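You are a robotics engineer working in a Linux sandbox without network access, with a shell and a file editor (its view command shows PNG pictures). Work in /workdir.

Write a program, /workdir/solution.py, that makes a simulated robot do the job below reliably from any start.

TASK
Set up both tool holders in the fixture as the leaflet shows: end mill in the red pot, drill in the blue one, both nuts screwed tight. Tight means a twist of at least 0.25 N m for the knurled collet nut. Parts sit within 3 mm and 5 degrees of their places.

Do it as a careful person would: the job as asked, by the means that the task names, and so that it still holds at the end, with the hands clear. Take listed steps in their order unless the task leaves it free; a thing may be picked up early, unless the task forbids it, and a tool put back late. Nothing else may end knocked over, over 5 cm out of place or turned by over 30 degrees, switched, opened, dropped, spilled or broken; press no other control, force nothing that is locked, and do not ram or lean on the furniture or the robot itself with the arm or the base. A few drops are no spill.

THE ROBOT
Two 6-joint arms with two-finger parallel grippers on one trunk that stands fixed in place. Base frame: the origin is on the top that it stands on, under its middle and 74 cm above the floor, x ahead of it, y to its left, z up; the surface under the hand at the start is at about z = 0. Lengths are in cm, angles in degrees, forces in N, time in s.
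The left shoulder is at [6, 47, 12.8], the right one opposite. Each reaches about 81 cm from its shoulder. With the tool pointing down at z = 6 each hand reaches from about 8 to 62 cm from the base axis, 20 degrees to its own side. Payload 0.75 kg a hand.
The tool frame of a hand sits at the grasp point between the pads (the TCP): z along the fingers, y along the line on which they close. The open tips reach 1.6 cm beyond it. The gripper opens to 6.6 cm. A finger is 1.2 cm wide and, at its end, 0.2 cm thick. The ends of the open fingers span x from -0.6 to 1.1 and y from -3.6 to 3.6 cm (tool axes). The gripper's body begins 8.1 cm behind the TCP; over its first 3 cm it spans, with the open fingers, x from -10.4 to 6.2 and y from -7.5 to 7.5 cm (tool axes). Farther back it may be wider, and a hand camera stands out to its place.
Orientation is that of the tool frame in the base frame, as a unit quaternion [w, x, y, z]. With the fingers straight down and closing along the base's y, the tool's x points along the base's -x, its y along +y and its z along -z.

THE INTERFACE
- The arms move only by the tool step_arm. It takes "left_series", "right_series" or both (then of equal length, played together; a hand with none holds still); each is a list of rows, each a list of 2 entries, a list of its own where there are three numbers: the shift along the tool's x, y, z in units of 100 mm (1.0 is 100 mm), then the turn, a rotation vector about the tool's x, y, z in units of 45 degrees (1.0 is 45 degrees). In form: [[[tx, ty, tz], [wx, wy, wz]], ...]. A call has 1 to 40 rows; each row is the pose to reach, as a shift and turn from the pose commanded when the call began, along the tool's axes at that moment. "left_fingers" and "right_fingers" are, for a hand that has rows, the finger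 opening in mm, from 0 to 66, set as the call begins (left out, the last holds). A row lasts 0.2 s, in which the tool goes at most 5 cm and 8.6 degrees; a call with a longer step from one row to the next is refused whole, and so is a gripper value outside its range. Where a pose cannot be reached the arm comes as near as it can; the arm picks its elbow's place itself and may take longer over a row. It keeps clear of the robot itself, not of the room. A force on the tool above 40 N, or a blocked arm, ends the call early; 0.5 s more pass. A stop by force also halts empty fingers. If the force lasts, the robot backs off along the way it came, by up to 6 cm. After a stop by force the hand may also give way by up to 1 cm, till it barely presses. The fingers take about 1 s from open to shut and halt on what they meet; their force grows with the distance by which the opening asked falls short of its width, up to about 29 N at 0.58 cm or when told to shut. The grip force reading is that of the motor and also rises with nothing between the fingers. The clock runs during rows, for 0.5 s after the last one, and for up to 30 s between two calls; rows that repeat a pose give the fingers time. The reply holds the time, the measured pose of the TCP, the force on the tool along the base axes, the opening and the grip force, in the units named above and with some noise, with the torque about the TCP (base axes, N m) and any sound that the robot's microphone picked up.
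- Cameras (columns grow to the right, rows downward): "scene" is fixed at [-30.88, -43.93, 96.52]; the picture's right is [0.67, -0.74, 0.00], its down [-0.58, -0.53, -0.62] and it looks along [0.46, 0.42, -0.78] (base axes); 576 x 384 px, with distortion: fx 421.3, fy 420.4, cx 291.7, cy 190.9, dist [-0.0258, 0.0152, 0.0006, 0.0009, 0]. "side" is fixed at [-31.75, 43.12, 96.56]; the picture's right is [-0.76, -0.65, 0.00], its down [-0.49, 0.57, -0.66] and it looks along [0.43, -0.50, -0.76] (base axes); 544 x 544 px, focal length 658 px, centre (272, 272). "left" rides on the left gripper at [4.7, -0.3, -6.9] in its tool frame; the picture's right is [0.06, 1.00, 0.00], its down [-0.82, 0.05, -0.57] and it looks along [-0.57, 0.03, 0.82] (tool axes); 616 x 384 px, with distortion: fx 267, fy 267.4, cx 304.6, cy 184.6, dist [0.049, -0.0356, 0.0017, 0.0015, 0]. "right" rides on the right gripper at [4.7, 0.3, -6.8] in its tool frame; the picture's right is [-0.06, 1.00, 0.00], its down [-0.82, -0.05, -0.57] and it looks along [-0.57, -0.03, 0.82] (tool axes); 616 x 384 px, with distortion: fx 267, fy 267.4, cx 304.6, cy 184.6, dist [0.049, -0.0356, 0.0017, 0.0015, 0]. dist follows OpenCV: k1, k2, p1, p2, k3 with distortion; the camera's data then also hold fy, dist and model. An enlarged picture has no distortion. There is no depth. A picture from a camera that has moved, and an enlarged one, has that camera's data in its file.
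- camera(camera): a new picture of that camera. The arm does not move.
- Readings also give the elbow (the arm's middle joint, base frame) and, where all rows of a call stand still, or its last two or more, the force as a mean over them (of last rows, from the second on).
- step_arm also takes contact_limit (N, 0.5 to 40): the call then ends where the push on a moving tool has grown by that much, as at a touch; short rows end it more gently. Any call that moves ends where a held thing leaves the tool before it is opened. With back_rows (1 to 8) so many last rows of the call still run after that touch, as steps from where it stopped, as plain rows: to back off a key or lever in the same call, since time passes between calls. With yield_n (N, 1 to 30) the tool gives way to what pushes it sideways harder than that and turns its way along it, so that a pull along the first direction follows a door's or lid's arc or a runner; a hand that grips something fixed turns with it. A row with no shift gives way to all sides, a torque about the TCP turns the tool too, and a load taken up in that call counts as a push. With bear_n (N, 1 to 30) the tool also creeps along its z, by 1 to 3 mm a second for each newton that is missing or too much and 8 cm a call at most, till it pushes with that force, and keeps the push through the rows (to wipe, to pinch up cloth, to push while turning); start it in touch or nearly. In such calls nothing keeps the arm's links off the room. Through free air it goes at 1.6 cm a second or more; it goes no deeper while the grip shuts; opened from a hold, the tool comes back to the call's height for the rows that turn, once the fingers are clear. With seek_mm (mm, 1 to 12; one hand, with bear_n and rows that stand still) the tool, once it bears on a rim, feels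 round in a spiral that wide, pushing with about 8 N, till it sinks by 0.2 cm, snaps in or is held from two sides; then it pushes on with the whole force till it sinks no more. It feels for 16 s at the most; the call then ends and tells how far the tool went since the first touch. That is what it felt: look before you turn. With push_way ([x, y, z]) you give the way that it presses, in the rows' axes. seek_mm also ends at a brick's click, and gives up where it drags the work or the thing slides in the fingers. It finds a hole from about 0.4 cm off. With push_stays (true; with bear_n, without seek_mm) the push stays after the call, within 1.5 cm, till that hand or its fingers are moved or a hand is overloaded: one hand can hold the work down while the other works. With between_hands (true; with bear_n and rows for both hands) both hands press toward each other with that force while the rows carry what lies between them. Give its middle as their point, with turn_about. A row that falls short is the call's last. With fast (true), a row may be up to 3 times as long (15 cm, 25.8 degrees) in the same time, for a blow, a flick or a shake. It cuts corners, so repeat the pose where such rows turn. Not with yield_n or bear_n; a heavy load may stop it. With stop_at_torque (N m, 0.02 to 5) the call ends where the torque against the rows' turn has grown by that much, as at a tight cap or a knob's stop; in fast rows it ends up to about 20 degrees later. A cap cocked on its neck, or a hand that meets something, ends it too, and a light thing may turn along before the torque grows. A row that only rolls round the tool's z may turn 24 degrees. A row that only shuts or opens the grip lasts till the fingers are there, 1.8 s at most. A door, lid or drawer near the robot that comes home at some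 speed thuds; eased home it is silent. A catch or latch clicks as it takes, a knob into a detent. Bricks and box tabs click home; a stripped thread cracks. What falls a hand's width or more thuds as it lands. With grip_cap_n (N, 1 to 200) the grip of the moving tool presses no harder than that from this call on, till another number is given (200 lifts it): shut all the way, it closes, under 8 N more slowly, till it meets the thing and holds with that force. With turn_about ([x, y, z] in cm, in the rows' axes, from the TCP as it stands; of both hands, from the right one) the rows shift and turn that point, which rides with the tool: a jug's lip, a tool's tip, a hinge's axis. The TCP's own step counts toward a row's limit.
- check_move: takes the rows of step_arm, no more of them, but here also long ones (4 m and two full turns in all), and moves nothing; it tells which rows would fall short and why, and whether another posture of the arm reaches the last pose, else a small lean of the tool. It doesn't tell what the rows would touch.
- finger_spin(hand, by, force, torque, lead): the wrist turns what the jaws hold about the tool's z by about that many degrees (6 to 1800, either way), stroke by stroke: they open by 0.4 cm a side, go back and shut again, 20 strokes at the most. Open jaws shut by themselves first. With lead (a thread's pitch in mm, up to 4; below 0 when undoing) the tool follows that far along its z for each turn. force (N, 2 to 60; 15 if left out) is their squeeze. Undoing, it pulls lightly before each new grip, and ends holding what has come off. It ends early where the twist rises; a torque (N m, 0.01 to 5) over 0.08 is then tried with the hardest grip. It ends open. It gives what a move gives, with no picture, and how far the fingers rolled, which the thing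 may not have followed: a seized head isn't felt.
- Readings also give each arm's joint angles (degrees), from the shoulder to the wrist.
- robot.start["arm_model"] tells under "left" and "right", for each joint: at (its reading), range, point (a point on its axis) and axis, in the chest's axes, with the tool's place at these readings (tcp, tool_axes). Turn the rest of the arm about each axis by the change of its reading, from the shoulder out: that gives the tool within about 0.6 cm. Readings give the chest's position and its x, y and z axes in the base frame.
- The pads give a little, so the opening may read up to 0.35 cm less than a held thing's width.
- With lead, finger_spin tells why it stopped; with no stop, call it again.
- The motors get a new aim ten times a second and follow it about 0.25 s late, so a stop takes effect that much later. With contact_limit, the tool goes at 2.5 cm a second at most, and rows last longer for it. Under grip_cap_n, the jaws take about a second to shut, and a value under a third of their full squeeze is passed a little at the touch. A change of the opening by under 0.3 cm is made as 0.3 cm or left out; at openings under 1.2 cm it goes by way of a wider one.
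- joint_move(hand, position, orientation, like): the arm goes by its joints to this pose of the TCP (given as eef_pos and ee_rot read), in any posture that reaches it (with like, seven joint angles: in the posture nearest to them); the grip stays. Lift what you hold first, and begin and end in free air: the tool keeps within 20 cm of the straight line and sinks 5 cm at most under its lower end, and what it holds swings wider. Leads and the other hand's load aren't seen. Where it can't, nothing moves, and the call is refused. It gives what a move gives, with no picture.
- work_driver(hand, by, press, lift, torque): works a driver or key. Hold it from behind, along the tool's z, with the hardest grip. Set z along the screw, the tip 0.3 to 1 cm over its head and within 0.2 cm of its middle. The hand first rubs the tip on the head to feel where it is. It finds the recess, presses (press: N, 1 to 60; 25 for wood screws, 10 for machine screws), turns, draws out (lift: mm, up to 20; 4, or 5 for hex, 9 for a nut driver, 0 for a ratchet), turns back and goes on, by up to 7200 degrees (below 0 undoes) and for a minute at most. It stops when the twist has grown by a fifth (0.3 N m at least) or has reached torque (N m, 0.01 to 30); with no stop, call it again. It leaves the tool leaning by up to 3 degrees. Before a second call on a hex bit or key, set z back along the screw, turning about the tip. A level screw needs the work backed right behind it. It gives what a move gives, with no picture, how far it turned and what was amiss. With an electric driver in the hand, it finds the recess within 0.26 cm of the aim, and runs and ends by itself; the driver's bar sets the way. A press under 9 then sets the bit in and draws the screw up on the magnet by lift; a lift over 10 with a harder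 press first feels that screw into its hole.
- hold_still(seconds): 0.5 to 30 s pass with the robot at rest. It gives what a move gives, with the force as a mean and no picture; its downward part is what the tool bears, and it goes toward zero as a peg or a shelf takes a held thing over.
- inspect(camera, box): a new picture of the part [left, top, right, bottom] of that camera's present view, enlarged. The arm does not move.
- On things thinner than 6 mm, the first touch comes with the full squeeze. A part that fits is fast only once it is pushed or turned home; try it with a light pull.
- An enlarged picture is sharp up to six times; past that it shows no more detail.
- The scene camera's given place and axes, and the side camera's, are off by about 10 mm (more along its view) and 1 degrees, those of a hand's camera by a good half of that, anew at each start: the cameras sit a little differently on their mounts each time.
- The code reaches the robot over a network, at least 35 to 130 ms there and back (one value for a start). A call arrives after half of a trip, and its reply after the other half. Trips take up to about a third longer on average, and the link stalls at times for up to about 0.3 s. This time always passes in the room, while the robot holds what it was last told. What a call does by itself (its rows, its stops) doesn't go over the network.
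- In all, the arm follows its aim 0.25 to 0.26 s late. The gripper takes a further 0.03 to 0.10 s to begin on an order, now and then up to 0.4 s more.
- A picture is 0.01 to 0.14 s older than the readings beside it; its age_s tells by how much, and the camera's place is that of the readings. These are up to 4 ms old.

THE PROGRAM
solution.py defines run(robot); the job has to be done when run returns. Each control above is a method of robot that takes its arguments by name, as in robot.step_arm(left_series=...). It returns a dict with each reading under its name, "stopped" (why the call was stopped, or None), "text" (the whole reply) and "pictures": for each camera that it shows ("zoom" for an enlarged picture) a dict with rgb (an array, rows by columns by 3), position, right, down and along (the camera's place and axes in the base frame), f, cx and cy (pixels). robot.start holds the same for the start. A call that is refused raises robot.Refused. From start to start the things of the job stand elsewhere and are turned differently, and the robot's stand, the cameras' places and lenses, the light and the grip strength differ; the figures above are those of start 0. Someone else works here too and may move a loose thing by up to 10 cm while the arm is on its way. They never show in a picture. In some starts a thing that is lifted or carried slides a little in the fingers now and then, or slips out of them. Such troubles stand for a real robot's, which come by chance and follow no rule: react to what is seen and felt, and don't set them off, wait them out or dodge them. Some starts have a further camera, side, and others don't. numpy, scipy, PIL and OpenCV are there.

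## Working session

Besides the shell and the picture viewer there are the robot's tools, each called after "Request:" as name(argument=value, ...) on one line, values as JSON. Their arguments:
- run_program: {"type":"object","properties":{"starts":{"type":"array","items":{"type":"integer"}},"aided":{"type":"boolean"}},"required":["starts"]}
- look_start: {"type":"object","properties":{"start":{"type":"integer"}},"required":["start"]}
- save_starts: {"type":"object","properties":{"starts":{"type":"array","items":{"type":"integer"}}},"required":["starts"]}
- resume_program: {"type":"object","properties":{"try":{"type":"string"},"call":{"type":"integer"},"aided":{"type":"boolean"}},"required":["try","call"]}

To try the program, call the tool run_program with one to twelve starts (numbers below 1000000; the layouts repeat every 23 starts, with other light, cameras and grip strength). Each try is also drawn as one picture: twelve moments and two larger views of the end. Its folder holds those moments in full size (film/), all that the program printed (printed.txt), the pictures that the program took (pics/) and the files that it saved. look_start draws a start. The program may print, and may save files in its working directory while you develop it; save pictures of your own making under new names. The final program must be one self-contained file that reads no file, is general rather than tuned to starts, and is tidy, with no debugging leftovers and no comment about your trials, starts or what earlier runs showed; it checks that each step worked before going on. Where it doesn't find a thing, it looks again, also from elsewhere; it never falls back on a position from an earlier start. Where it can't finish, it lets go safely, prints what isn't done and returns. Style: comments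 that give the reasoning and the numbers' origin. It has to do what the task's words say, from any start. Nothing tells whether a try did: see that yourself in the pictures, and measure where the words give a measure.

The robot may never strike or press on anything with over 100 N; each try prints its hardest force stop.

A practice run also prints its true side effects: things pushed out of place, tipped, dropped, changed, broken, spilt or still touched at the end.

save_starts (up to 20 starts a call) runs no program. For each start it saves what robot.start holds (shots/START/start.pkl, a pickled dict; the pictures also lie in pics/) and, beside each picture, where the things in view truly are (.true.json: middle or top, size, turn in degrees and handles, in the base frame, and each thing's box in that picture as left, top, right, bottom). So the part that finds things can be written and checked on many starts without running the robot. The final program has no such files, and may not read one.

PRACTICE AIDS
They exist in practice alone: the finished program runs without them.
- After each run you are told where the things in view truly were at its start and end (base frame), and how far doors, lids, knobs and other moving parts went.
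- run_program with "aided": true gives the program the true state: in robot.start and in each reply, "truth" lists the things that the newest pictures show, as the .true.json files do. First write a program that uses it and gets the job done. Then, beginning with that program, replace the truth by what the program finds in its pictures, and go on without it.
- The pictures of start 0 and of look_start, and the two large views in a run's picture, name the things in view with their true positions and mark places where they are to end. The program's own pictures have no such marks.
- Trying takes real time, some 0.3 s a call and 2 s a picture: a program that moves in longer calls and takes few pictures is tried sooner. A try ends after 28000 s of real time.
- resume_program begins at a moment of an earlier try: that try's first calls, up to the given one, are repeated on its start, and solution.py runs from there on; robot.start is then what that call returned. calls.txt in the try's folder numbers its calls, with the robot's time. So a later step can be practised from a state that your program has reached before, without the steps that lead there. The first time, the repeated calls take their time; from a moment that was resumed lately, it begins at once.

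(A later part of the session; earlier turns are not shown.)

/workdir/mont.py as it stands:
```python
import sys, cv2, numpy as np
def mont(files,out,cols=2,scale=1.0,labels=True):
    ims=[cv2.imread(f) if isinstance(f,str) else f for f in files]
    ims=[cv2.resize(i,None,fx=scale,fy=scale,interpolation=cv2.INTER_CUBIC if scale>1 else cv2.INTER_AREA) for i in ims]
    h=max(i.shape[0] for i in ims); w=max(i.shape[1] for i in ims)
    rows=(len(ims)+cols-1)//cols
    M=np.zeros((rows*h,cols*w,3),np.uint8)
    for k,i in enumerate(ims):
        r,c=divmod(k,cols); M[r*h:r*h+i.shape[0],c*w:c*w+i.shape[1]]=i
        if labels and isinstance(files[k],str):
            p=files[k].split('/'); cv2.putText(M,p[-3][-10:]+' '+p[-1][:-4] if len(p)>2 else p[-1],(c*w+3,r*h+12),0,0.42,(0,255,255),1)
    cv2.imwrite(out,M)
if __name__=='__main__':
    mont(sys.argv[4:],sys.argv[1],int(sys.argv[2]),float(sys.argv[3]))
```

```bash
cd /workdir; cat dev/util.py; cat dev/hooks.py | head -150; cat dev/x_dev.py
```

```text
import sys,time,pickle,glob,json,os; sys.path[:0]=['/workdir/dev','/workdir']
import sol; from sol import *
from mont import mont
np.set_printoptions(precision=2,suppress=True,linewidth=190)
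def pic(path):
    j=json.load(open(path[:-4]+'.json')); j['rgb']=cv2.imread(path)[...,::-1]; return j
def draw(v,items,scale=1.5,others=None,text=''):
    im=cv2.resize((255*(v.rgb[...,::-1]/255.)**0.7).astype(np.uint8),None,fx=scale,fy=scale,interpolation=cv2.INTER_CUBIC)
    for k,(solid,T) in enumerate(items):
        rows=solid.outline(place(inverse(T),v.eye)); W=place(T,rows[:,:3]); L=place(inverse(v.T),W); ok=v.shows(L)
        for s2,T2 in items:
            if T2 is not T: ok[ok]=~Thing(s2,T2).hides(v.eye,W[ok])
        for u in (v.project(L[ok])+.5)*scale-.5: cv2.circle(im,tuple((u*16).round().astype(int).tolist()),12,[(0,255,255),(255,0,255),(255,255,0),(0,128,255)][k%4],-1,cv2.LINE_AA,4)
    cv2.putText(im,text,(4,16),0,.55,(255,255,255),1,cv2.LINE_AA)
    return im
class Stub:
    def __init__(s,start): s.start=start
    def camera(s,camera): return dict(pictures={camera:s.next})
def start_of(run):
    return pickle.load(open('/workdir/shots/%d/start.pkl'%int(run.split('start')[1]),'rb'))
def load(run):
    """views of a dev run, with the calibration that the run ended with"""
    R=pickle.load(open(f'/workdir/runs/{run}/rec.pkl','rb')); V=[]; b=None
    for r in R['views']:
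        p=dict(r['meta']); p['rgb']=cv2.imdecode(r['png'],1); r['pic']=p
    st=dict([c[2] for c in R['calls'] if 'left_joint angles' in c[2]][0]); st['pictures']={r['side']:r['pic'] for r in R['views'][:2]}
    b=Bench(Stub(st))
    for a in (b.left,b.right):
        A=R['arms'][a.side]; a.terms,a.seat,a.mount,a.table_colour,a.sightings=A['terms'],A['seat'],A['mount'],A['table'],A['sightings']
    return b,R
def view(b,r,then=False):
    a=getattr(b,r['side']); a.q,a.opening,a.load=r['q'],r['opening'],r['load']
    if then and 'terms' in r: a.terms,a.mount,a.seat=r['terms'],r['mount'],r['seat']
    v=View(r['pic'],a); v.rec=r; return v
def state(run,k,cls=None,back=14):
    """the bench as it was just after view k"""
    b,R=load(run); h=(cls or Hands)(b.left.robot); h.left,h.right=b.left,b.right
    for r in R['views'][2:k+1]:
        a=getattr(h,r['side'])
        if 'terms' in r: a.terms,a.mount,a.seat=r['terms'],r['mount'],r['seat']
        a.q,a.opening,a.load=r['q'],r['opening'],r['load']
    r=R['views'][k]
    h.things={n:Thing(FIXTURE if n=='fixture' else KINDS[n].solid,T) for n,T in r['things'].items()}
    h.views=[view(h,x) for x in R['views'][max(2,k+1-back):k+1]]
    for a in (h.left,h.right): a.first_view.place()
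    return h,R
def show(run,ks,names=None,scale=1.0,cols=2,crop=None,nxt=0):
    """views ks of a run, with the things as known just after (nxt=1: as known at the next look)"""
    b,R=load(run); ims=[]
    for k in ks:
        r=R['views'][k]; v=view(b,r,True); Ts=r.get('after',r['things'])
        items=[(FIXTURE if n=='fixture' else KINDS[n].solid,T) for n,T in Ts.items() if names is None and not isinstance(n,str) or names and (n in names or n[1] in names)]
        im=draw(v,items,scale,text=f'{run} {k}')
        if crop: im=im[int(crop[1]*scale):int(crop[3]*scale),int(crop[0]*scale):int(crop[2]*scale)]
        ims.append(im)
    ims+=[ims[0]*0]*(-len(ims)%cols)
    return np.vstack([np.hstack(ims[i:i+cols]) for i in range(0,len(ims),cols)])
# ===== dev hooks (not in the final program) =====
import pickle as _pk, time as _tm, traceback as _tb
np.set_printoptions(precision=2, suppress=True, linewidth=200)
_LOG = open('log.txt', 'w')
_STATE = dict(t=0.0, n=0, views=[], calls=[], truth={}, bench=None, npic=0)
import builtins; _print = builtins.print
def log(*a):
    _print(f"[{_STATE['n']:3d} {_STATE['t']:6.1f} c{_tm.process_time():5.0f}]", *a, file=_LOG, flush=True)
class _Spy:
    def __init__(s, r):
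        s.r = r; s.start = r.start; s.Refused = r.Refused; s.note(r.start)
    def note(s, r):
        _STATE['t'] = r.get('time', _STATE['t'])
        _STATE['last_truth'] = r.get('truth')
    def __getattr__(s, name):
        def call(**kw):
            r = getattr(s.r, name)(**kw); _STATE['n'] += 1; s.note(r)
            _STATE['calls'].append((name, kw, {k: v for k, v in r.items() if k != 'pictures'}))
            extra = [l for l in r['text'].split('\n') if any(w in l for w in ('leant', 'out of reach', 'sound', 'heard', 'thud', 'click', 'crack'))]
            if r.get('stopped') or extra: log('!!', name, r.get('stopped'), extra)
            if _STATE['t'] > _STATE.get('limit', 1500): raise TimeoutError('dev limit')
            return r
        return call
_vinit = View.__init__
def _view_init(s, picture, arm):
    _vinit(s, picture, arm); s.anchored = False
    s.rec = dict(n=_STATE['n'], side=arm.side, q=arm.q, opening=arm.opening, load=arm.load, meta={k: v for k, v in picture.items() if k != 'rgb'},
                 png=cv2.imencode('.jpg', picture['rgb'], [1, 98, cv2.IMWRITE_JPEG_SAMPLING_FACTOR, cv2.IMWRITE_JPEG_SAMPLING_FACTOR_444])[1], truth=_STATE.get('last_truth'))
    _STATE['views'].append(s.rec)
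View.__init__ = _view_init
_vplace = View.place
def _snap(b):
    return {k: t.T.copy() for k, t in b.things.items()}
_look = Bench.look
def _bench_look(s, arm, *a, **k):
    v = _look(s, arm, *a, **k)
    v.rec.update(terms=arm.terms.copy(), seat=arm.seat, mount=arm.mount, things=_snap(s), anchored=v.anchored, table=arm.table_colour)
    log('look', len(_STATE['views']) - 1, arm.side, 'tcp', v.tool[:3, 3], 'q', (arm.q / DEG).round(), 'anch', v.anchored, _STATE.get('fit'))
    return v
Bench.look = _bench_look
_finit = Fit.__init__
def _fit_init(s, solid, guess, *a, **k):
    _finit(s, solid, guess, *a, **k)
    _STATE['fit'] = (round(float(s.support), 2), s.count, round(float(np.linalg.norm(place(s.T, solid.middle) - place(guess, solid.middle))), 2))
Fit.__init__ = _fit_init
_binit = Bench.__init__
def _bench_init(s, robot):
    _STATE['bench'] = s; _binit(s, robot)
Bench.__init__ = _bench_init
def _save():
    b = _STATE['bench']
    _pk.dump(dict(views=_STATE['views'], calls=_STATE['calls'], things=_snap(b), arms={a.side: dict(terms=a.terms, seat=a.seat, mount=a.mount, table=a.table_colour, sightings=a.sightings) for a in (b.left, b.right)}), open('rec.pkl', 'wb'))
def wrap_run(f):
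    def run(robot):
        try: f(_Spy(robot))
        except Exception:
            log(_tb.format_exc()); _print(_tb.format_exc()[-120:])
        finally: _save()
    return run
_spot = Bench.spot
def _bench_spot(s, name, *a):
    _STATE['fit'] = None; T, sure = _spot(s, name, *a)
    log('spot', name, sure, None if T is None else (place(T, KINDS[name].solid.middle), round(angle_between(T[:3, 2], Z) / DEG)), _STATE.get('fit'))
    return T, sure
Bench.spot = _bench_spot
if 'run' in globals(): run = wrap_run(run)
_STATE.update(limit=1700, roll_truth=False)
```

```bash
cd /workdir; cat dev/t74.py; cat dev/x_put2.py; cat src/30_vision.py
```

```text
from util import *
from collections import defaultdict
D=pickle.load(open('cut.pkl','rb'))
G=defaultdict(list)
for o in D: G[o['run'],o['grp']].append(o)
W=float(sys.argv[1]); cache={}
def tip(name,poses,views):
    solid,mark=KINDS[name][:2]
    pts=np.outer(solid.high[2]+solid.high[1]*0.5+np.array([-0.55,-0.35,-0.15,0.15,0.35,0.55]),Z); s=0
    for v in views:
        row,col,seen=v.cells(place(inverse(v.T)@poses,pts))
        s=s+(v.evidence[PAINT[mark],row,col]*seen)@np.array([1,1,1,-1,-1,-1])/6
    return s/len(views)
def est(h,name,views,grip,hold,W):
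    solid, others, tool = KINDS[name].solid, h.known(name), views[-1].tool
    hinge = pad(hold)
    height = place(inverse(grip), hinge)[2]
    slides = np.linspace(-2.5, 2.5, 51)
    slides = slides[np.abs(height - slides - solid.middle[2]) < solid.middle[2] + 0.3]
    swings = np.arange(-90, 91, 3) * DEG
    across, along, swing = grid(np.linspace(-0.4, 0.4, 5), np.r_[0, slides], swings).T
    shifts = pose(np.outer(along, Z) + np.outer(across, np.cross(grip[1, :3], Z)))
    poses = tool @ about(hinge, spin(Y, swing)) @ grip @ shifts
    doubt = across ** 2 * 2.5 + 0.05 * np.abs(along) + 0.2 * np.abs(swing)
    scores, guesses = 2 * rate(solid, poses, views, 6) / len(views) - doubt + W*tip(name,poses,views), [(tool @ grip, -0.1)]
    for _ in range(4):
        k = scores.argmax()
        guesses.append((poses[k], doubt[k]))
        scores[(np.abs(swing - swing[k]) < 4 * DEG) & (np.abs(along - along[k]) < 0.15)] = -np.inf
    play = np.array([0.1, 0.03, 0.1, 0.005, 1.5 * DEG, 0.005])
    fits = [Fit(solid, T, views, others, freedom(solid, T, tool @ pose(hinge), play), (4, 3, 2, 2)) for T, _ in guesses]
    return inverse(tool)@likeliest(solid, fits, views, np.array([d for _, d in guesses])-W*tip(name,np.array([f.T for f in fits]),views)).T
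res=defaultdict(list)
for (run,grp),os_ in G.items():
    up=[o for o in os_ if o['tilt']<3.5 and abs(o['slant'])<6 and abs(o['d'][2])<1]
    if len(up)<3 or run[:3] in('029','030'): continue
    o=up[-1]; name=o['name']
    h,R=state(run,up[1]['k'],Hands,1); v1=h.views[-1]; v1.place(); v1.expect([TABLE]+h.known(name))
    h,R=state(run,o['k'],Hands,1); v=h.views[-1]; v.place(); v.expect([TABLE]+h.known(name))
    views=[v1.as_if(v),v]; hold=HOLDS[name][0]
    truez=o['held'][2,3]-o['d'][2]
    line=f"{run[4:]} {name[0][0]} z {truez:.2f}"
    for w in (0,W):
        e=[]
        for s in (0,-0.4,0.4,-0.8,0.8):
            prior=grip_for(hold,0); prior[2,3]=truez+s
            g=est(h,name,views,prior,hold,w); e.append((g[2,3]-truez,g[0,3]))
        e=np.array(e); res[w,name[0]].append(e); line+=f' | dz {e[:,0].round(1)} x {e[:,1].round(2)}'
    print(line,flush=True)
for k,e in res.items():
    e=np.array(e); print(k,'mean dz',e[...,0].mean(0),'rms',np.sqrt((e[...,0]**2).mean(0)),'x spread',np.sqrt(((e[...,1]-e[:,:1,1])**2).mean(0)))
_STATE.update(limit=2200, roll_truth=False, put=set(), fooled=set())
_take = Hands.take
def _fool_take(s, g, n):
    if n[1] == 'cutter' and n not in _STATE['fooled'] and s.things[n].T[2, 2] > 0.99:
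        _STATE['fooled'].add(n); dz = 0.6 * (1 if int(abs(s.right.q.sum()) * 1e5) % 2 else -1)
        log('PRINT EXPERIMENT belief off by', dz); s.things[n].T = pose(dz * Z) @ s.things[n].T
        c = Hands.confirm; Hands.confirm = lambda *a: True
        try: return _take(s, g, n)
        finally: Hands.confirm = c
    return _take(s, g, n)
Hands.take = _fool_take
_insert = Job.insert
def _put_insert(s, n):
    if n[1] == 'cutter' and n not in _STATE['put']:
        def no(arm): _STATE['put'].add(n); s.misses = 20; raise Stuck('EXPERIMENT went in; out again')
        real = s.let_go; s.let_go = lambda arm: real(arm) if arm.opening < 0.4 or s.height(n) < 8 else no(arm)
        try: return _insert(s, n)
        finally: del s.let_go
    return _insert(s, n)
Job.insert = _put_insert
_inst2 = Job.install
Job.install = lambda s, n: s.done.append(n) if n[1] == 'nut' else _inst2(s, n)
# ---------------------------------------------------------------------------------------------
# Seeing: colours say roughly where a solid is, edges say exactly where.
# ---------------------------------------------------------------------------------------------

def colour_features(rgb):
    """log(red/green), log(blue/green) and log brightness, at half size to calm the grain."""
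    log = np.log(cv2.pyrDown(rgb.astype(np.float32)) + 4)
    return np.dstack([log[..., 0] - log[..., 1], log[..., 2] - log[..., 1], log.mean(-1)])


def table_colour(features, otherwise):
    """Features of the green table top, if a twentieth of the picture shows it."""
    green = (features[..., 0] < -0.14) & (features[..., 1] < 0.1) & (features[..., 2] > 3.6)
    return np.median(features[green], 0) if green.mean() > 0.05 else otherwise


class View:
    """A picture from a hand's camera, made free of distortion."""

    def __init__(self, picture, arm):
        self.arm, self.q, self.opening, self.load = arm, arm.q, arm.opening, arm.load
        self.f, self.centre = picture['f'], np.array([picture['cx'], picture['cy']])
        self.rgb = np.ascontiguousarray(picture['rgb'])
        if picture.get('dist') is not None:
            lens, ideal = [np.array([[self.f, 0, self.centre[0]], [0, fy, self.centre[1]], [0, 0, 1]])
                           for fy in (picture['fy'], self.f)]
            self.rgb = cv2.undistort(self.rgb, lens, np.array(picture['dist'], float), None, ideal)
        self.smooth = cv2.GaussianBlur(self.rgb.astype(np.float32), (0, 0), 0.8)
        self.size = np.array(self.rgb.shape[1::-1])
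        # An edge has to stand well clear of this camera's grain (grey levels per pixel).
        slope = np.linalg.norm(self.smooth[:, 2:] - self.smooth[:, :-2], axis=2) / 2
        self.faint = max(2.0, 3 * np.median(slope))
        self.place()

    def place(self):
        """Take the camera's pose from the arm's present calibration."""
        self.tool = self.arm.tool_at(self.q, self.load)
        self.T = self.tool @ self.arm.mount
        self.eye = self.T[:3, 3]

    def as_if(self, other):
        """This picture as if taken where the other was. A held part shows alike from anywhere."""
        twin = copy(self)
        twin.tool, twin.T, twin.eye = other.tool, other.T, other.eye
        return twin

    def project(self, points):
        """Pixels of points given in the camera's frame."""
        return self.f * points[..., :2] / np.maximum(points[..., 2:], 1e-3) + self.centre

    def cells(self, points):
        """Row and column of points in the half-size maps, and which lie in the picture."""
        uv = self.project(points)
        inside = ((uv > 3) & (uv < self.size - 4)).all(-1)
        cell = (np.where(inside[..., None], uv, 0) / 2 + 0.5).astype(int)
        return cell[..., 1], cell[..., 0], inside

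    @cached_property
    def rays(self):
        vu = grid(np.arange(0, self.size[1], 2), np.arange(0, self.size[0], 2))
        return unit(np.c_[(vu[:, ::-1] - self.centre) / self.f, np.ones(len(vu))])

    def as_map(self, values):
        return values.reshape((self.size[::-1] + 1) // 2)

    @cached_property
    def cover(self):
        """Distance to the hand's own fingers in each cell, their outline widened by 4 px."""
        mount = self.arm.mount
        depth = make_fingers(self.opening).cast(mount[:3, 3], rotate(mount, self.rays))[0]
        return cv2.erode(self.as_map(np.minimum(depth, 1e3)).astype(np.float32), np.ones((5, 5)))

    def shows(self, points):
        """Which points (camera frame) are in the picture and not behind a finger."""
        row, column, inside = self.cells(points)
        return inside & (np.linalg.norm(points, axis=-1) < self.cover[row, column])

    @cached_property
    def likeness(self):
        """Log likelihood of each paint in each cell; a twentieth of the cells may be anything."""
        features = colour_features(self.rgb)
        features -= table_colour(features, self.arm.table_colour)
        maps = np.array([np.exp(-0.5 * (((features - mean) / spread) ** 2).sum(-1)) / np.prod(spread)
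                         for mean, spread in PAINTS.values()])
        return np.log(maps + 0.05 * maps[PAINT['other']] + 0.05).astype(np.float32)

    def expect(self, known):
        """Work out how much better each paint explains each cell than the known things do."""
        rays = rotate(self.T, self.rays)
        depth, paint = np.full(len(rays), 1e3), np.full(len(rays), PAINT['other'])
        for thing in known:
            hit, colour = thing.cast(self.eye, rays)
            paint = np.where(hit < depth, colour, paint)
            depth = np.minimum(hit, depth)
        paint = np.where(self.cover < self.as_map(depth), PAINT['black'], self.as_map(paint))
        # A cell is explained by what is expected within one cell of it, or, 3 less well, by
        # anything at all.
        anything = self.likeness.max(0)
        explained = anything - 3
        for index in np.unique(paint):
            near = cv2.dilate((paint == index).astype(np.uint8), np.ones((3, 3))) > 0
            like = self.likeness[index] if index < PAINT['paper'] else anything - 0.7
            explained = np.where(near, np.maximum(explained, like), explained)
        self.evidence = np.clip(self.likeness - explained, -3, 3) / 3
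        # A mirror may show any colour, so no colour tells much against it.
        self.evidence[PAINT['mirror']].clip(-0.3, None, out=self.evidence[PAINT['mirror']])
        self.depth = np.minimum(self.as_map(depth) + 0.2, self.cover)

    @cached_property
    def edge_distance(self):
        """For 8 edge directions, the distance in px from each cell to the nearest such edge."""
        gx, gy = (cv2.Sobel(self.smooth, cv2.CV_32F, *order) / 8 for order in ((1, 0), (0, 1)))
        channel = (gx * gx + gy * gy).argmax(-1)[..., None]
        gx, gy = (np.take_along_axis(g, channel, -1)[..., 0] for g in (gx, gy))
        edge = cv2.Canny((gx * 40).astype(np.int16), (gy * 40).astype(np.int16),
                         25 * self.faint, 50 * self.faint, L2gradient=True) > 0
        sector = np.arctan2(gx, -gy) / np.pi * 8
        masks = [~(edge & (np.abs(wrap(sector - k, 8)) < 0.85)) for k in range(8)]
        return np.array([cv2.distanceTransform(mask.astype(np.uint8), cv2.DIST_L2, 3)
                         for mask in masks]).clip(0, 30).astype(np.float16)

    def glimpse(self, solid, local):
        """For poses in the camera's frame: the colour evidence at the solid's 64 points, which
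        of these show, their paints, its 64 edge rows, and the area that it turns to the camera."""
        bearing = ((inverse(local)[:, :3, 3] - solid.middle) @ BEARINGS.T).argmax(1)
        points, paints, edges, area = (part[bearing] for part in solid.glimpses)
        points = place(local, points)
        row, column, seen = self.cells(points)
        seen &= np.linalg.norm(points, axis=-1) < self.depth[row, column]
        return self.evidence[paints, row, column] * seen, seen, paints, edges, area

    def rate(self, solid, poses, reach=None):
        """How well the solid fits here at each pose, from -1 to 1: by colour, and by edges
        within reach px if that is given. What is hidden or out of the picture counts 0."""
        local = inverse(self.T) @ poses
        evidence, _, _, edges, area = self.glimpse(solid, local)
        score = evidence.mean(1) * area
        if reach is None:
            return score
        points = place(local, edges[..., :3])
        row, column, seen = self.cells(points)
        seen &= np.linalg.norm(points, axis=-1) < self.depth[row, column] + 0.2
        uv = self.project(points)
        along = self.project(points + 0.01 * rotate(local, edges[..., 3:])) - uv
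        sector = np.round(heading(along) / np.pi * 8).astype(int) % 8
        uv = np.where(seen[..., None], uv + 0.5, 0).astype(int)
        near = 1 - np.minimum(self.edge_distance[sector, uv[..., 1], uv[..., 0]] / reach, 1)
        return (score + 2 * ((near - 0.25) * seen).mean(1)) / 2

    def witness(self, solid, T):
        """The best rating within 6 mm of T across the line of sight, and the pose that has it.
        Far from the fixture, an arm's calibration may be off by that much."""
        shifts = grid(*[np.linspace(-0.6, 0.6, 9)] * 2, (0,))
        poses = pose(rotate(self.T, shifts)) @ T
        scores = self.rate(solid, poses, 3) - 0.1 * np.linalg.norm(shifts, axis=1)
        return scores.max(), poses[scores.argmax()]

    @cached_property
    def texture(self):
        """The direction of the brightness slope, as a doubled angle so that its sign is lost."""
        shade = np.log(self.smooth.mean(-1) + 10)
        gx, gy = (cv2.Sobel(shade, cv2.CV_32F, *order) / 8 for order in ((1, 0), (0, 1)))
        return np.dstack([gx * gx - gy * gy, 2 * gx * gy]) / (gx * gx + gy * gy + 0.02 ** 2)[..., None]

    def repeats(self, earlier, thing):
        """Whether a held thing shows just where it did in an earlier view. In any light, its
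        texture then matches 1.5 to 3 times as well as when the one picture is shifted by 4 px."""
        shown = self.as_map(thing.cast(self.eye, rotate(self.T, self.rays))[0]) < self.cover - 0.5
        mask = cv2.resize(shown.astype(np.float32), tuple(self.size), interpolation=cv2.INTER_NEAREST)
        now, then = (view.texture * mask[..., None] for view in (self, earlier))
        shifts = (0, 1, -1, 2, -2, 4, -4, 8, -8)
        matches = np.array([(now * np.roll(then, shift, 0)).sum() for shift in shifts])
        return matches.argmax() == 0 and matches[0] > 1.3 * matches[5:].max()

    def edge_offsets(self, uv, normals, reach):
        """Distance along each normal to the likeliest edge within reach px, nan for none."""
        steps = np.arange(-reach - 1, reach + 1.01, 0.5)
        lines = uv[:, None] + normals[:, None] * steps[:, None]
        aside = normals[:, None, ::-1] * (1.5, -1.5)
        profile = sum(cv2.remap(self.smooth, (lines + k * aside).astype(np.float32), None,
                                cv2.INTER_LINEAR, borderMode=cv2.BORDER_REPLICATE)
                      for k in (-1, 0, 1)) / 3
        slope = np.linalg.norm(profile[:, 2:] - profile[:, :-2], axis=2)
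        before, here, after = slope[:, :-2], slope[:, 1:-1], slope[:, 2:]
        peak = (here >= before) & (here > after) & (here > self.faint)
        merit = peak * np.minimum(here, 20) * np.exp(-0.5 * (steps[2:-2] / (0.6 * reach)) ** 2)
        best = np.arange(len(uv)), merit.argmax(1)
        bend = np.minimum(before + after - 2 * here, -1e-6)[best]
        offset = steps[2:-2][best[1]] + 0.25 * (before - after)[best] / bend
        return np.where(merit[best] > 0, offset, np.nan)

    def edge_errors(self, solid, T, others, reach):
        """For the solid's visible edge points: px to the picture's edges, and how these change
        with a twist of the solid about its middle, along the world's axes."""
        rows = solid.outline(place(inverse(T), self.eye))
        world = place(T, rows[:, :3])
        local = place(inverse(self.T), world)
        seen = self.shows(local) if others is not None else self.cells(local)[2]
        for thing in others or ():
            seen[seen] = ~thing.hides(self.eye, world[seen])
        if not seen.any():
            return np.zeros(0), np.zeros((0, 6))
        world, local = world[seen], local[seen]
        uv = self.project(local)
        along = unit(self.project(local + 0.01 * rotate(inverse(self.T) @ T, rows[seen, 3:])) - uv)
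        normals = along[:, ::-1] * (1, -1)
        slope = np.c_[normals, -(normals * local[:, :2]).sum(1) / local[:, 2]] * self.f / local[:, 2:]
        slope = rotate(self.T, slope)
        lever = world - place(T, solid.middle)
        return self.edge_offsets(uv, normals, reach), np.c_[slope, np.cross(lever, slope)]


def nudged(solid, T, x):
    """The pose T after the twists x about the solid's middle, along the world's axes."""
    middle = pose(place(T, solid.middle))
    return middle @ twist(x) @ inverse(middle) @ T


def rate(solid, poses, views, reach=None):
    return sum(view.rate(solid, poses, reach) for view in views)


def agreement(solid, poses, views, mark):
    """The mean evidence for the paint mark (or for all) where the solid would show it, at a pose
    for each view. Near views count for far more, as small patches blur from afar."""
    evidence, seen, paints = np.array(
        [view.glimpse(solid, inverse(view.T) @ T[None])[:3] for view, T in zip(views, poses)]).swapaxes(0, 1)
    distances = np.linalg.norm([view.eye for view in views] - place(poses, solid.middle), axis=1)
    marked = seen * (30 / np.maximum(distances, 15)[:, None, None]) ** 4
    if mark is not None:
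        marked *= paints == PAINT[mark]
    return (evidence * marked).sum() / (marked.sum() + 1)


def freedom(solid, T, frame, sizes):
    """A spread for the solid at T, from the sizes of its twists about another frame's axes."""
    axes = frame[:3, :3]
    lever = place(T, solid.middle) - frame[:3, 3]
    return np.block([[axes, np.cross(axes.T, lever).T], [np.zeros((3, 3)), axes]]) * sizes


def polish(solid, poses, views, spread):
    """The best pose near the given ones, by random trials that close in on it round by round."""
    for reach, scale, keep in ((10, 1, 12), (7, 0.5, 8), (5, 0.25, 5), (4, 0.12, 3), (3, 0.06, 1)):
        parents = poses[RNG.integers(len(poses), size=400)]
        steps = RNG.normal(size=(400, 6)) @ spread.T * scale
        poses = np.concatenate([poses, nudged(solid, parents, steps)])
        scores = rate(solid, poses, views, reach)
        poses = poses[np.argsort(-scores)[:keep]]
    return poses[0], scores.max()


class Fit:
    """A solid's pose fitted to edges. The columns of spread are twists that it may be off by.

    support is the share of its visible edge points that lie within a pixel of a picture's edge,
    count their number, and weight the inverse covariance of the twist that the edges give."""

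    def __init__(self, solid, guess, views, others, spread, reaches=(5, 4, 3, 2, 2)):
        prior = np.linalg.inv(spread @ spread.T)
        self.T, moved = guess, np.zeros(6)
        for reach in reaches:
            errors, slopes = map(np.concatenate, zip(
                *[view.edge_errors(solid, self.T, others, reach) for view in views]))
            found = np.isfinite(errors)
            errors, slopes, step = errors[found], slopes[found], np.zeros(6)
            for _ in range(4):
                # Cauchy weights, as some matches are wrong. Neighbours err alike, so one point
                # is trusted to 1 px only, though it is found to about a quarter of that.
                trust = 1 / (1 + ((errors - slopes @ step) / (0.25 * reach)) ** 2)
                self.weight = slopes.T @ (trust[:, None] * slopes)
                step = np.linalg.solve(self.weight + prior, slopes.T @ (trust * errors) - prior @ moved)
            self.T, moved = nudged(solid, self.T, step), moved + step
        self.count = len(found)
        self.support = (np.abs(errors - slopes @ step) < 1).sum() / max(self.count, 1)


def likeliest(solid, fits, views, doubts):
    """The fit that explains the most edges and colours, less the doubt that goes with each.
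    Three edge points in ten find some edge by chance."""
    usual = np.mean([fit.count for fit in fits]) + 1
    colours = rate(solid, np.array([fit.T for fit in fits]), views, 3) / len(views)
    return fits[np.argmax([fit.count * (fit.support - 0.3) / usual for fit in fits] + colours - doubts)]


def overturned(solid, T):
    """The pose end for end, with the bulk of the edges left where they are."""
    return T @ about(solid.creases[:, :3].mean(0), spin(X, np.pi))


def sunk(solid, T):
    """How far the solid at T would reach below the table top."""
    return -place(T, solid.creases[:, :3])[:, 2].min()


def anyhow(solid, T, views, shift):
    """Like polish, but for a solid that may lie any way up, and some cm from T."""
    spread = np.diag([shift] * 3 + [0.7] * 3)
    return polish(solid, nudged(solid, T, RNG.normal(size=(200, 6)) @ spread), views, spread)


def tumble(solid, T, views, others, spread):
    """The best fit near T, whichever way up the solid is: a part that has fallen may lie anyhow.
    Most parts are as the first guess has them, so any other pose has to fit clearly better."""
    guesses = [T] + [anyhow(solid, T, views, 0.15 * solid.radius)[0] for _ in range(3)]
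    guesses += [overturned(solid, guess) for guess in guesses]
    guesses[1:] = [polish(solid, guess @ turns_of(solid), views, spread)[0] for guess in guesses[1:]]
    fits = [Fit(solid, guess, views, others, spread / 2) for guess in guesses]
    doubts = [0.1 * (fit.T[:3, 2] @ T[:3, 2] < 0.95) + max(sunk(solid, fit.T) - 0.5, 0) for fit in fits]
    return likeliest(solid, fits, views, doubts).T


def turns_of(solid):
    """The turns about its own axis at which a part looks different."""
    return spin(Z, np.arange(0, 180, 7.5 if solid is HOLDER else 180) * DEG)


def resting(solid, heights, tilts=(0,), yaws=1):
    """Poses with the solid's middle over the origin at these heights, leaning by these degrees."""
    height, tilt, yaw = grid(heights, tilts, np.arange(yaws) * 2 * np.pi / yaws).T
    return pose(np.outer(height, Z)) @ spin(Z, yaw) @ spin(Y, tilt * DEG) @ pose(-solid.middle)


def search(solid, rests, spots, views, spread, count=3):
    """The best few poses for a solid, trying each rest at each spot (x, y).

    Spots where the pictures show nothing new in the solid's colours are passed over."""
    paints = np.unique(solid.paints[solid.paints != PAINT['other']])
    heights = place(rests, solid.middle)[:, 2].round(1)
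    novelty = [cv2.blur(view.evidence[paints].max(0), (3, 3)) for view in views]
    poses = []
    for height in np.unique(heights):
        points, hope = np.c_[spots, np.full(len(spots), height)], 0
        for view, novel in zip(views, novelty):
            local = place(inverse(view.T), points)
            row, column, seen = view.cells(local)
            seen &= np.linalg.norm(local, axis=1) < view.depth[row, column] + solid.radius / 3
            hope = hope + novel[row, column] * seen
        best = np.argsort(-hope)[:min((hope > 0).sum(), 4000 // (heights == height).sum())]
        poses.append((pose(points[best] * (1, 1, 0))[:, None] @ rests[heights == height]).reshape(-1, 4, 4))
    poses = np.concatenate(poses)
    if not len(poses):
        return []
    scores, middles, found = rate(solid, poses, views), place(poses, solid.middle), []
    while len(found) < count and len(poses):
        near = np.linalg.norm(middles - middles[scores.argmax()], axis=1) < 0.4 * solid.radius
        T, score = polish(solid, poses[near][np.argsort(-scores[near])[:8]], views, spread)
        found.append((score, T))
        poses, scores, middles = poses[~near], scores[~near], middles[~near]
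    return [T for _, T in sorted(found, key=lambda item: -item[0])]
```

```bash
cd /workdir; cat src/25_shapes.py; sed -n 1,231p src/20_solids.py
```

```text
# ---------------------------------------------------------------------------------------------
# The things of the job. Sizes were measured by fitting these solids to close-up pictures.
# A turned part has its z along its axis, with z = 0 at the end that goes down.
# ---------------------------------------------------------------------------------------------

POT_X = {'red': -4.5, 'blue': 4.5}


def make_fixture():
    """A plate with a label, and two pots, each with a coloured band and two keys along x."""
    pieces = [block('black', (-9.98, 9.98), (-5.5, 5.5), (0.34, 1.47)),
              block('paper', (-3.23, 3.23), (-5.07, -3.73), (1.466, 1.474))]
    for colour, x in POT_X.items():
        pieces += [Drum('mirror', (1.47, 3.1), (5.45, 3.1), x),
                   Drum(colour, (5.45, 3.1), (8.25, 3.1), x, rims=(False, True)),
                   Drum('steel', (8.25, 3.1), (8.95, 3.1), x, rims=(False, True)),
                   mouth('bore', 8.95, 1.6, x=x)]
        pieces += [block('black', (x + s * 1.8, x + s * 2.85), (-0.71, 0.71), (8.95, 9.9))
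                   for s in (1, -1)]
    return Solid(pieces, 0.6)


def make_holder():
    """Pull stud, 7:24 taper, grooved flange with two slots along x, and threaded nose."""
    pieces = lathe('black', [(0, 0.22), (0.33, 0.55), (0.55, 0.55), (0.75, 0.35), (1.86, 0.35),
                             (1.86, 0.74), (2.4, 0.74)])
    pieces += [Drum('steel', (2.4, 0.88), (7.23, 1.6)),
               Drum('black', (7.23, 1.6), (9.21, 1.6), rims=(False, False))]
    for cut in ((0, 1, 0, 0.8), (0, -1, 0, 0.8)):
        pieces += [Drum('black', (7.23, 2.3), (8.0, 2.3), cut=cut),
                   Drum('black', (8.0, 1.95), (8.71, 1.95), cut=cut, rims=(False, False)),
                   Drum('black', (8.71, 2.3), (9.21, 2.3), cut=cut)]
    pieces += lathe('steel', [(9.21, 1.6), (11.45, 1.6), (12.9, 1.58)])
    return Solid(pieces + [mouth('bore', 12.9, 1.28)], 0.3)


def make_collet(colour, hole):
    """An 8 degree cone, a coloured band and a chamfered face."""
    return Solid([Drum('mirror', (0, 0.95), (2.24, 1.26), rims=(True, False)),
                  Drum(colour, (2.24, 1.265), (3.16, 1.265)),
                  Drum('steel', (3.16, 1.26), (3.4, 1.0), rims=(False, True)),
                  mouth('bore', 3.4, hole + 0.12), mouth('bore', 0, hole)], 0.15)


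def make_cutter(paint, radius, length):
    """A plain shank and coated flutes, whose notched end has no clean rim."""
    return Solid([Drum('mirror', (0, radius), (4.3, radius)),
                  Drum(paint, (4.3, radius), (length, radius), rims=(False, False))], 0.06)


def make_nut():
    return Solid(lathe('black', [(0, 2.06), (1.93, 2.06), (2.4, 1.8)])
                 + [mouth('bore', 2.4, 0.956), mouth('bore', 0, 1.6)], 0.2)


def make_stand():
    pieces = [block('cream', (-4.52, 4.52), (-8.54, 8.54), (0.2, 1.17))]
    for y in (4.22, -4.22):
        pieces += [Drum('cream', (1.17, 2.3), (8.62, 2.3), y=y), mouth('bore', 8.62, 1.64, y=y)]
    return Solid(pieces, 0.6)


def make_board():
    return Solid([block('cream', (-6.76, 6.76), (-9.51, 9.51), (0.3, 2.05))], 0.6)


def make_leaflet():
    """A card that faces -y and leans on a prop, with a foot between them."""
    def sheet(*ends):
        return Hull('paper', [(x, y + d, z) for x in (-21.1, 21.1) for y, z in ends for d in (0, 0.2)])

    return Solid([sheet((-9.3, 0), (5.4, 26.6)), sheet((10.8, 0), (0.5, 17.4)),
                  block('other', (-21.1, 21.1), (-9.1, 10.8), (0, 0.2))], 1.5)


FIXTURE, HOLDER, NUT = make_fixture(), make_holder(), make_nut()
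STAND, BOARD, LEAFLET = make_stand(), make_board(), make_leaflet()
COLLETS = {'red': make_collet('red', 0.6), 'blue': make_collet('blue', 0.4)}
CUTTERS = {'red': make_cutter('violet', 0.6, 8.3), 'blue': make_cutter('gold', 0.4, 8.2)}

# Where the board holds each kind of part. Its two ends look alike, so both are listed.
BOARD_PLACES = {'collet': grid((-3.5, 3.5), (-6.2, 6.2), (0.8,)), 'nut': grid((-3.5, 3.5), (0,), (2.08,)),
                'cutter': grid((-3.5, 3.5), (-6.8, 6.8), (0.8,))}

TABLE = Thing(Solid([block('table', (-22, 58), (-65, 58), (-5, 0))]))
# What is fixed, as seen by the fixed cameras and rounded outward. First the robot's own parts,
# which it refuses to come near: the mast's foot, pole and head, and each arm's plate, box and foot.
TRUNK = [Thing(Solid(lathe('other', [(0, 4.7), (5, 4.7), (5, 4.2), (11, 3.2)])), berth=0.9),
         Thing(Solid([Hull('other', np.vstack([grid((-3.2, 1.8), (-2.3, 2.3), (9,)),
                                               grid((-19, -13), (-3, 3), (57,))]))]), berth=1.1),
         Thing(Solid([block('other', (-20, -1), (-9, 9), (58, 78))]))]
TRUNK += [Thing(Solid(pieces), pose((6, y, 0)), berth) for y in (47, -47) for pieces, berth in (
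    ([Drum('other', (0, 10.3), (1, 10.3))], 0.0),
    ([block('other', (-21, -6), (-5.5, 5.5), (0, 5.5))], 2.0),
    (lathe('other', [(1, 9), (9, 9), (14, 3)]), 1.5))]
# Then the wall at the left, the wall ahead, and the lamp on the left wall.
ROOM = TRUNK + [Thing(Solid([block('other', (-60, 70), (56.5, 70), (0, 100))])),
                Thing(Solid([block('other', (56.5, 70), (-100, 70), (0, 100))])),
                Thing(Solid([block('other', (-14, 0), (50, 58), (40, 100))]))]


def finger_corners(back):
    """Cross-section of the +y finger, that far behind its tip, for a shut gripper."""
    xs, ys = (-0.1 - 0.364 * back, 0.9 + 0.196 * back), (0.101 * back, 0.169 + 0.445 * back)
    return grid(xs, ys, (1.6 - back,))


def make_fingers(opening):
    corners = np.vstack([finger_corners(0), finger_corners(8)]) + (0, opening / 2, 0)
    flare = grid((-1, 2.3), (0.6, 5.5), (-3.6, -6)) + (0, opening / 2, 0)
    return Solid([Hull('black', c * (1, s, 1)) for s in (1, -1) for c in (corners, flare)])


class FingerEdges:
    """The finger edges that the hand's camera sees sharply, for finding where the camera sits."""
    middle = np.zeros(3)

    def __init__(self, opening):
        tip = finger_corners(0)
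        lines = [(tip[0], tip[2]), (tip[0], finger_corners(5)[0]), (tip[3], finger_corners(2.5)[3])]
        self.rows = np.vstack([line_points(*((np.array(ends) + (0, opening / 2, 0)) * (1, s, 1)), 0.15)
                               for ends in lines for s in (1, -1)])

    def outline(self, eye):
        return self.rows
# ---------------------------------------------------------------------------------------------
# Solids. One description serves to predict pictures, to fit edges and to keep clear.
# ---------------------------------------------------------------------------------------------

# How each surface looks next to the table top, which cancels a camera's gain and colour cast:
# mean and spread of log(red/green), log(blue/green) and log brightness, less the table's.
PAINTS = {
    'table': ((0.00, 0.00, -0.05), (0.04, 0.03, 0.28)),
    'steel': ((0.24, 0.09, 0.30), (0.05, 0.04, 0.45)),
    'mirror': ((0.22, 0.05, -0.05), (0.10, 0.07, 0.35)),  # upright steel, showing what is below
    'black': ((0.24, 0.11, -0.75), (0.06, 0.05, 0.38)),
    'cream': ((0.31, -0.05, 0.35), (0.03, 0.03, 0.35)),
    'red': ((1.05, -0.02, -0.55), (0.35, 0.08, 0.38)),
    'blue': ((-0.20, 0.55, -0.50), (0.26, 0.20, 0.35)),
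    'gold': ((0.42, -0.72, -0.45), (0.10, 0.30, 0.55)),
    'violet': ((0.30, 0.20, -0.60), (0.06, 0.07, 0.42)),
    # The last three may show any colour in places: the leaflet has pictures of the parts on it.
    'paper': ((0.27, 0.06, 0.40), (0.03, 0.03, 0.35)),
    'bore': ((0.26, 0.07, -0.50), (0.06, 0.10, 0.60)),
    'other': ((0.22, 0.08, -0.20), (0.15, 0.15, 0.80)),
}
PAINT = {name: i for i, name in enumerate(PAINTS)}


def line_points(a, b, step):
    """Rows of point and direction along a straight edge."""
    count = int(np.clip(np.linalg.norm(b - a) / step, 1, 30))
    along = (np.arange(count)[:, None] + 0.5) / count
    return np.c_[a + along * (b - a), np.tile(unit(b - a), (count, 1))]


class Hull:
    """The convex hull of some corners."""
    cone = (0, 0, 1e3, 0)

    def __init__(self, paint, corners):
        self.paint = paint
        self.corners = np.array(corners, float)
        self.planes = np.unique(ConvexHull(self.corners).equations.round(6), axis=0)

    def creases(self, step):
        on = np.abs(self.corners @ self.planes[:, :3].T + self.planes[:, 3]) < 1e-3
        return [line_points(self.corners[i], self.corners[j], step)
                for i in range(len(on)) for j in range(i) if (on[i] & on[j]).sum() > 1]

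    def limbs(self, eye, step):
        return []


def block(paint, xs, ys, zs):
    return Hull(paint, grid(xs, ys, zs))


class Drum:
    """An upright cone or cylinder from (z, radius) low to high, perhaps cut off by a plane."""

    def __init__(self, paint, low, high, x=0.0, y=0.0, cut=None, rims=(True, True)):
        self.paint, self.ends, self.rims = paint, (low, high), rims
        slope = (high[1] - low[1]) / (high[0] - low[0])
        self.cone = (x, y, low[1] - slope * low[0], slope)
        self.planes = np.array([(0, 0, -1, low[0]), (0, 0, 1, -high[0])] + ([cut] if cut else []))
        self.corners = np.vstack([grid((x - r, x + r), (y - r, y + r), (z,)) for z, r in self.ends])

    def rim(self, end, angles):
        z, r = self.ends[end]
        c, s = np.cos(angles), np.sin(angles)
        return np.c_[self.cone[0] + r * c, self.cone[1] + r * s, 0 * c + z, -s, c, 0 * c]

    def uncut(self, rows):
        return rows[(rows[:, :3] @ self.planes[:, :3].T + self.planes[:, 3] < 1e-6).all(1)]

    def creases(self, step):
        counts = [max(int(2 * np.pi * r / step), 8) for z, r in self.ends]
        rows = [self.uncut(self.rim(end, np.arange(n) * 2 * np.pi / n))
                for end, n in enumerate(counts) if self.rims[end]]
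        if len(self.planes) > 2 and rows:
            cut = self.planes[2]
            angles = heading(cut) + np.arccos(-cut[3] / self.ends[0][1]) * np.array([1, -1])
            (a, b), (c, d) = self.rim(0, angles)[:, :3], self.rim(1, angles)[:, :3]
            rows += [line_points(*ends, step / 2) for ends in ((a, b), (c, d), (a, c), (b, d))]
        return rows

    def limbs(self, eye, step):
        """The two lines where rays from the eye graze the mantle."""
        x, y, radius, slope = self.cone
        off = eye - (x, y, 0)
        cosine = (radius + slope * eye[2]) / (np.hypot(off[0], off[1]) + 1e-9)
        if abs(cosine) >= 1 or self.ends[1][0] - self.ends[0][0] < step / 2:
            return []
        angles = heading(off) + np.arccos(cosine) * np.array([1, -1])
        return [self.uncut(line_points(a[:3], b[:3], step))
                for a, b in zip(self.rim(0, angles), self.rim(1, angles))]


def lathe(paint, profile, **more):
    """Drums along a profile of (z, radius) corners."""
    return [Drum(paint, a, b, rims=(i == 0 or profile[i - 1][0] == a[0], True), **more)
            for i, (a, b) in enumerate(zip(profile, profile[1:])) if b[0] > a[0]]


def mouth(paint, z, radius, **more):
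    """The opening of a bore, which for the eye is a disc on the face."""
    return Drum(paint, (z - 0.004, radius), (z + 0.004, radius), rims=(False, True), **more)


def sphere_points(count):
    i = np.arange(count) + 0.5
    z, angle = 1 - 2 * i / count, i * np.pi * (3 - 5 ** 0.5)
    return np.c_[np.sqrt(1 - z * z) * np.cos(angle), np.sqrt(1 - z * z) * np.sin(angle), z]


def some(points, count):
    return points[RNG.permutation(len(points))[:count]]


BEARINGS = sphere_points(160)  # 16 degrees apart: a solid looks much the same within that.


class Solid:
    """A union of convex pieces; step is the spacing of the points along its edges."""

    def __init__(self, pieces, step=0.5):
        self.pieces, self.step = pieces, step
        sides = max(len(p.planes) for p in pieces)
        planes = np.array([np.resize(p.planes, (sides, 4)) for p in pieces])
        self.normals = planes[..., :3].transpose(1, 2, 0)
        self.offsets = planes[..., 3].T[:, None]
        self.cones = np.array([p.cone for p in pieces], float).T
        self.paints = np.array([PAINT[p.paint] for p in pieces])
        corners = np.vstack([p.corners for p in pieces])
        self.low, self.high = corners.min(0), corners.max(0)
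        self.middle = (self.low + self.high) / 2
        self.radius = np.linalg.norm(self.high - self.middle)

    def gap(self, points):
        """Distance from the surface, below 0 inside; it errs on the small side off corners.
        Beyond 7 cm (an arm's thickness and its margin), the distance from the bounding box will do."""
        gaps = np.linalg.norm(points - np.clip(points, self.low, self.high), axis=-1)
        near = gaps < 7
        P = points[near]
        x, y, radius, slope = self.cones
        mantle = np.hypot(P[:, :1] - x, P[:, 1:2] - y) - radius - slope * P[:, 2:]
        faces = (P @ self.normals + self.offsets).max(0)
        exact = np.maximum(faces, mantle / np.hypot(1, slope)).min(1)
        gaps[near] = np.where(gaps[near] > 0, np.maximum(exact, gaps[near]), exact)
        return gaps

    def cast(self, eye, rays, shrink=0.0):
        """Distance to the first hit along each unit ray (inf for none), and the paint there."""
        depth, paint = np.full(len(rays), np.inf), np.zeros(len(rays), int)
        off = self.middle - eye
        near = off @ off - np.maximum(rays @ off, 0) ** 2 < self.radius ** 2
        D = rays[near]
        rate = D @ self.normals + 1e-12
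        t = -((eye @ self.normals)[:, None] + self.offsets + shrink) / rate
        enter = np.where(rate < 0, t, -np.inf).max(0)
        leave = np.where(rate > 0, t, np.inf).min(0)
        x, y, radius, slope = self.cones
        x, y, radius = eye[0] - x, eye[1] - y, radius + slope * eye[2] - shrink
        widen = slope * D[:, 2:]
        a = D[:, :1] ** 2 + D[:, 1:2] ** 2 - widen ** 2 + 1e-12
        b = x * D[:, :1] + y * D[:, 1:2] - radius * widen
        square = b * b - a * (x * x + y * y - radius ** 2)
        root = np.sqrt(np.maximum(square, 0))
        enter = np.maximum(enter, np.where((a > 0) | (widen > 0), (-b - root) / a, -np.inf))
        leave = np.minimum(leave, np.where((a > 0) | (widen < 0), (-b + root) / a, np.inf))
        enter[(enter >= leave) | (leave < 0)] = np.inf
        depth[near], paint[near] = enter.min(1), self.paints[enter.argmin(1)]
        return depth, paint

    @cached_property
    def creases(self):
        return np.vstack([rows for p in self.pieces for rows in p.creases(self.step)])

    def hides(self, eye, points):
        reach = np.linalg.norm(points - eye, axis=1)
        return self.cast(eye, unit(points - eye), shrink=0.012)[0] < reach

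    def outline(self, eye):
        """Rows of point and direction on the edges that are seen from the eye."""
        limbs = [rows for p in self.pieces for rows in p.limbs(eye, self.step)]
        rows = np.vstack([self.creases] + limbs)
        return rows[~self.hides(eye, rows[:, :3])]

    @cached_property
    def glimpses(self):
        """From each bearing: 64 surface points, their paints, 64 edge rows and the area shown."""
        out = []
        for bearing in BEARINGS:
            eye = self.middle + bearing * max(20, 3 * self.radius)
            side = unit(np.cross(bearing, Z if abs(bearing[2]) < 0.99 else X))
            axes = np.array([side, np.cross(bearing, side)])
            spread = (grid(*zip(self.low, self.high)) - self.middle) @ axes.T
            size = spread.max(0) * 1.1
            rays = unit(self.middle + (grid(*[np.linspace(-1, 1, 24)] * 2) * size) @ axes - eye)
            depth, paint = self.cast(eye, rays)
            hit = np.flatnonzero(depth < np.inf)
            pick = np.resize(RNG.permutation(hit), 64)
            edges = self.outline(eye)
            out.append((eye + rays[pick] * depth[pick, None], paint[pick],
                        edges[np.resize(RNG.permutation(len(edges)), 64)],
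                        size.prod() * len(hit)))
        points, paints, edges, area = map(np.array, zip(*out))
        return points, paints, edges, area / area.mean()

    @cached_property
    def skin(self):
        """Some 250 points all over the surface."""
        return np.vstack([some(self.creases[:, :3], 90), self.glimpses[0][:, 0]])


class Thing:
    """A solid at a pose in the world. berth is the extra room that the arms must leave it."""

    def __init__(self, solid, T=np.eye(4), berth=0.0):
        self.solid, self.T, self.berth = solid, T, berth

    @property
    def middle(self):
        return place(self.T, self.solid.middle)

    def gap(self, points):
        return self.solid.gap(place(inverse(self.T), points))

    def cast(self, eye, rays):
        back = inverse(self.T)
        return self.solid.cast(place(back, eye), rotate(back, rays))

    def hides(self, eye, points):
        back = inverse(self.T)
        return self.solid.hides(place(back, eye), place(back, points))
```

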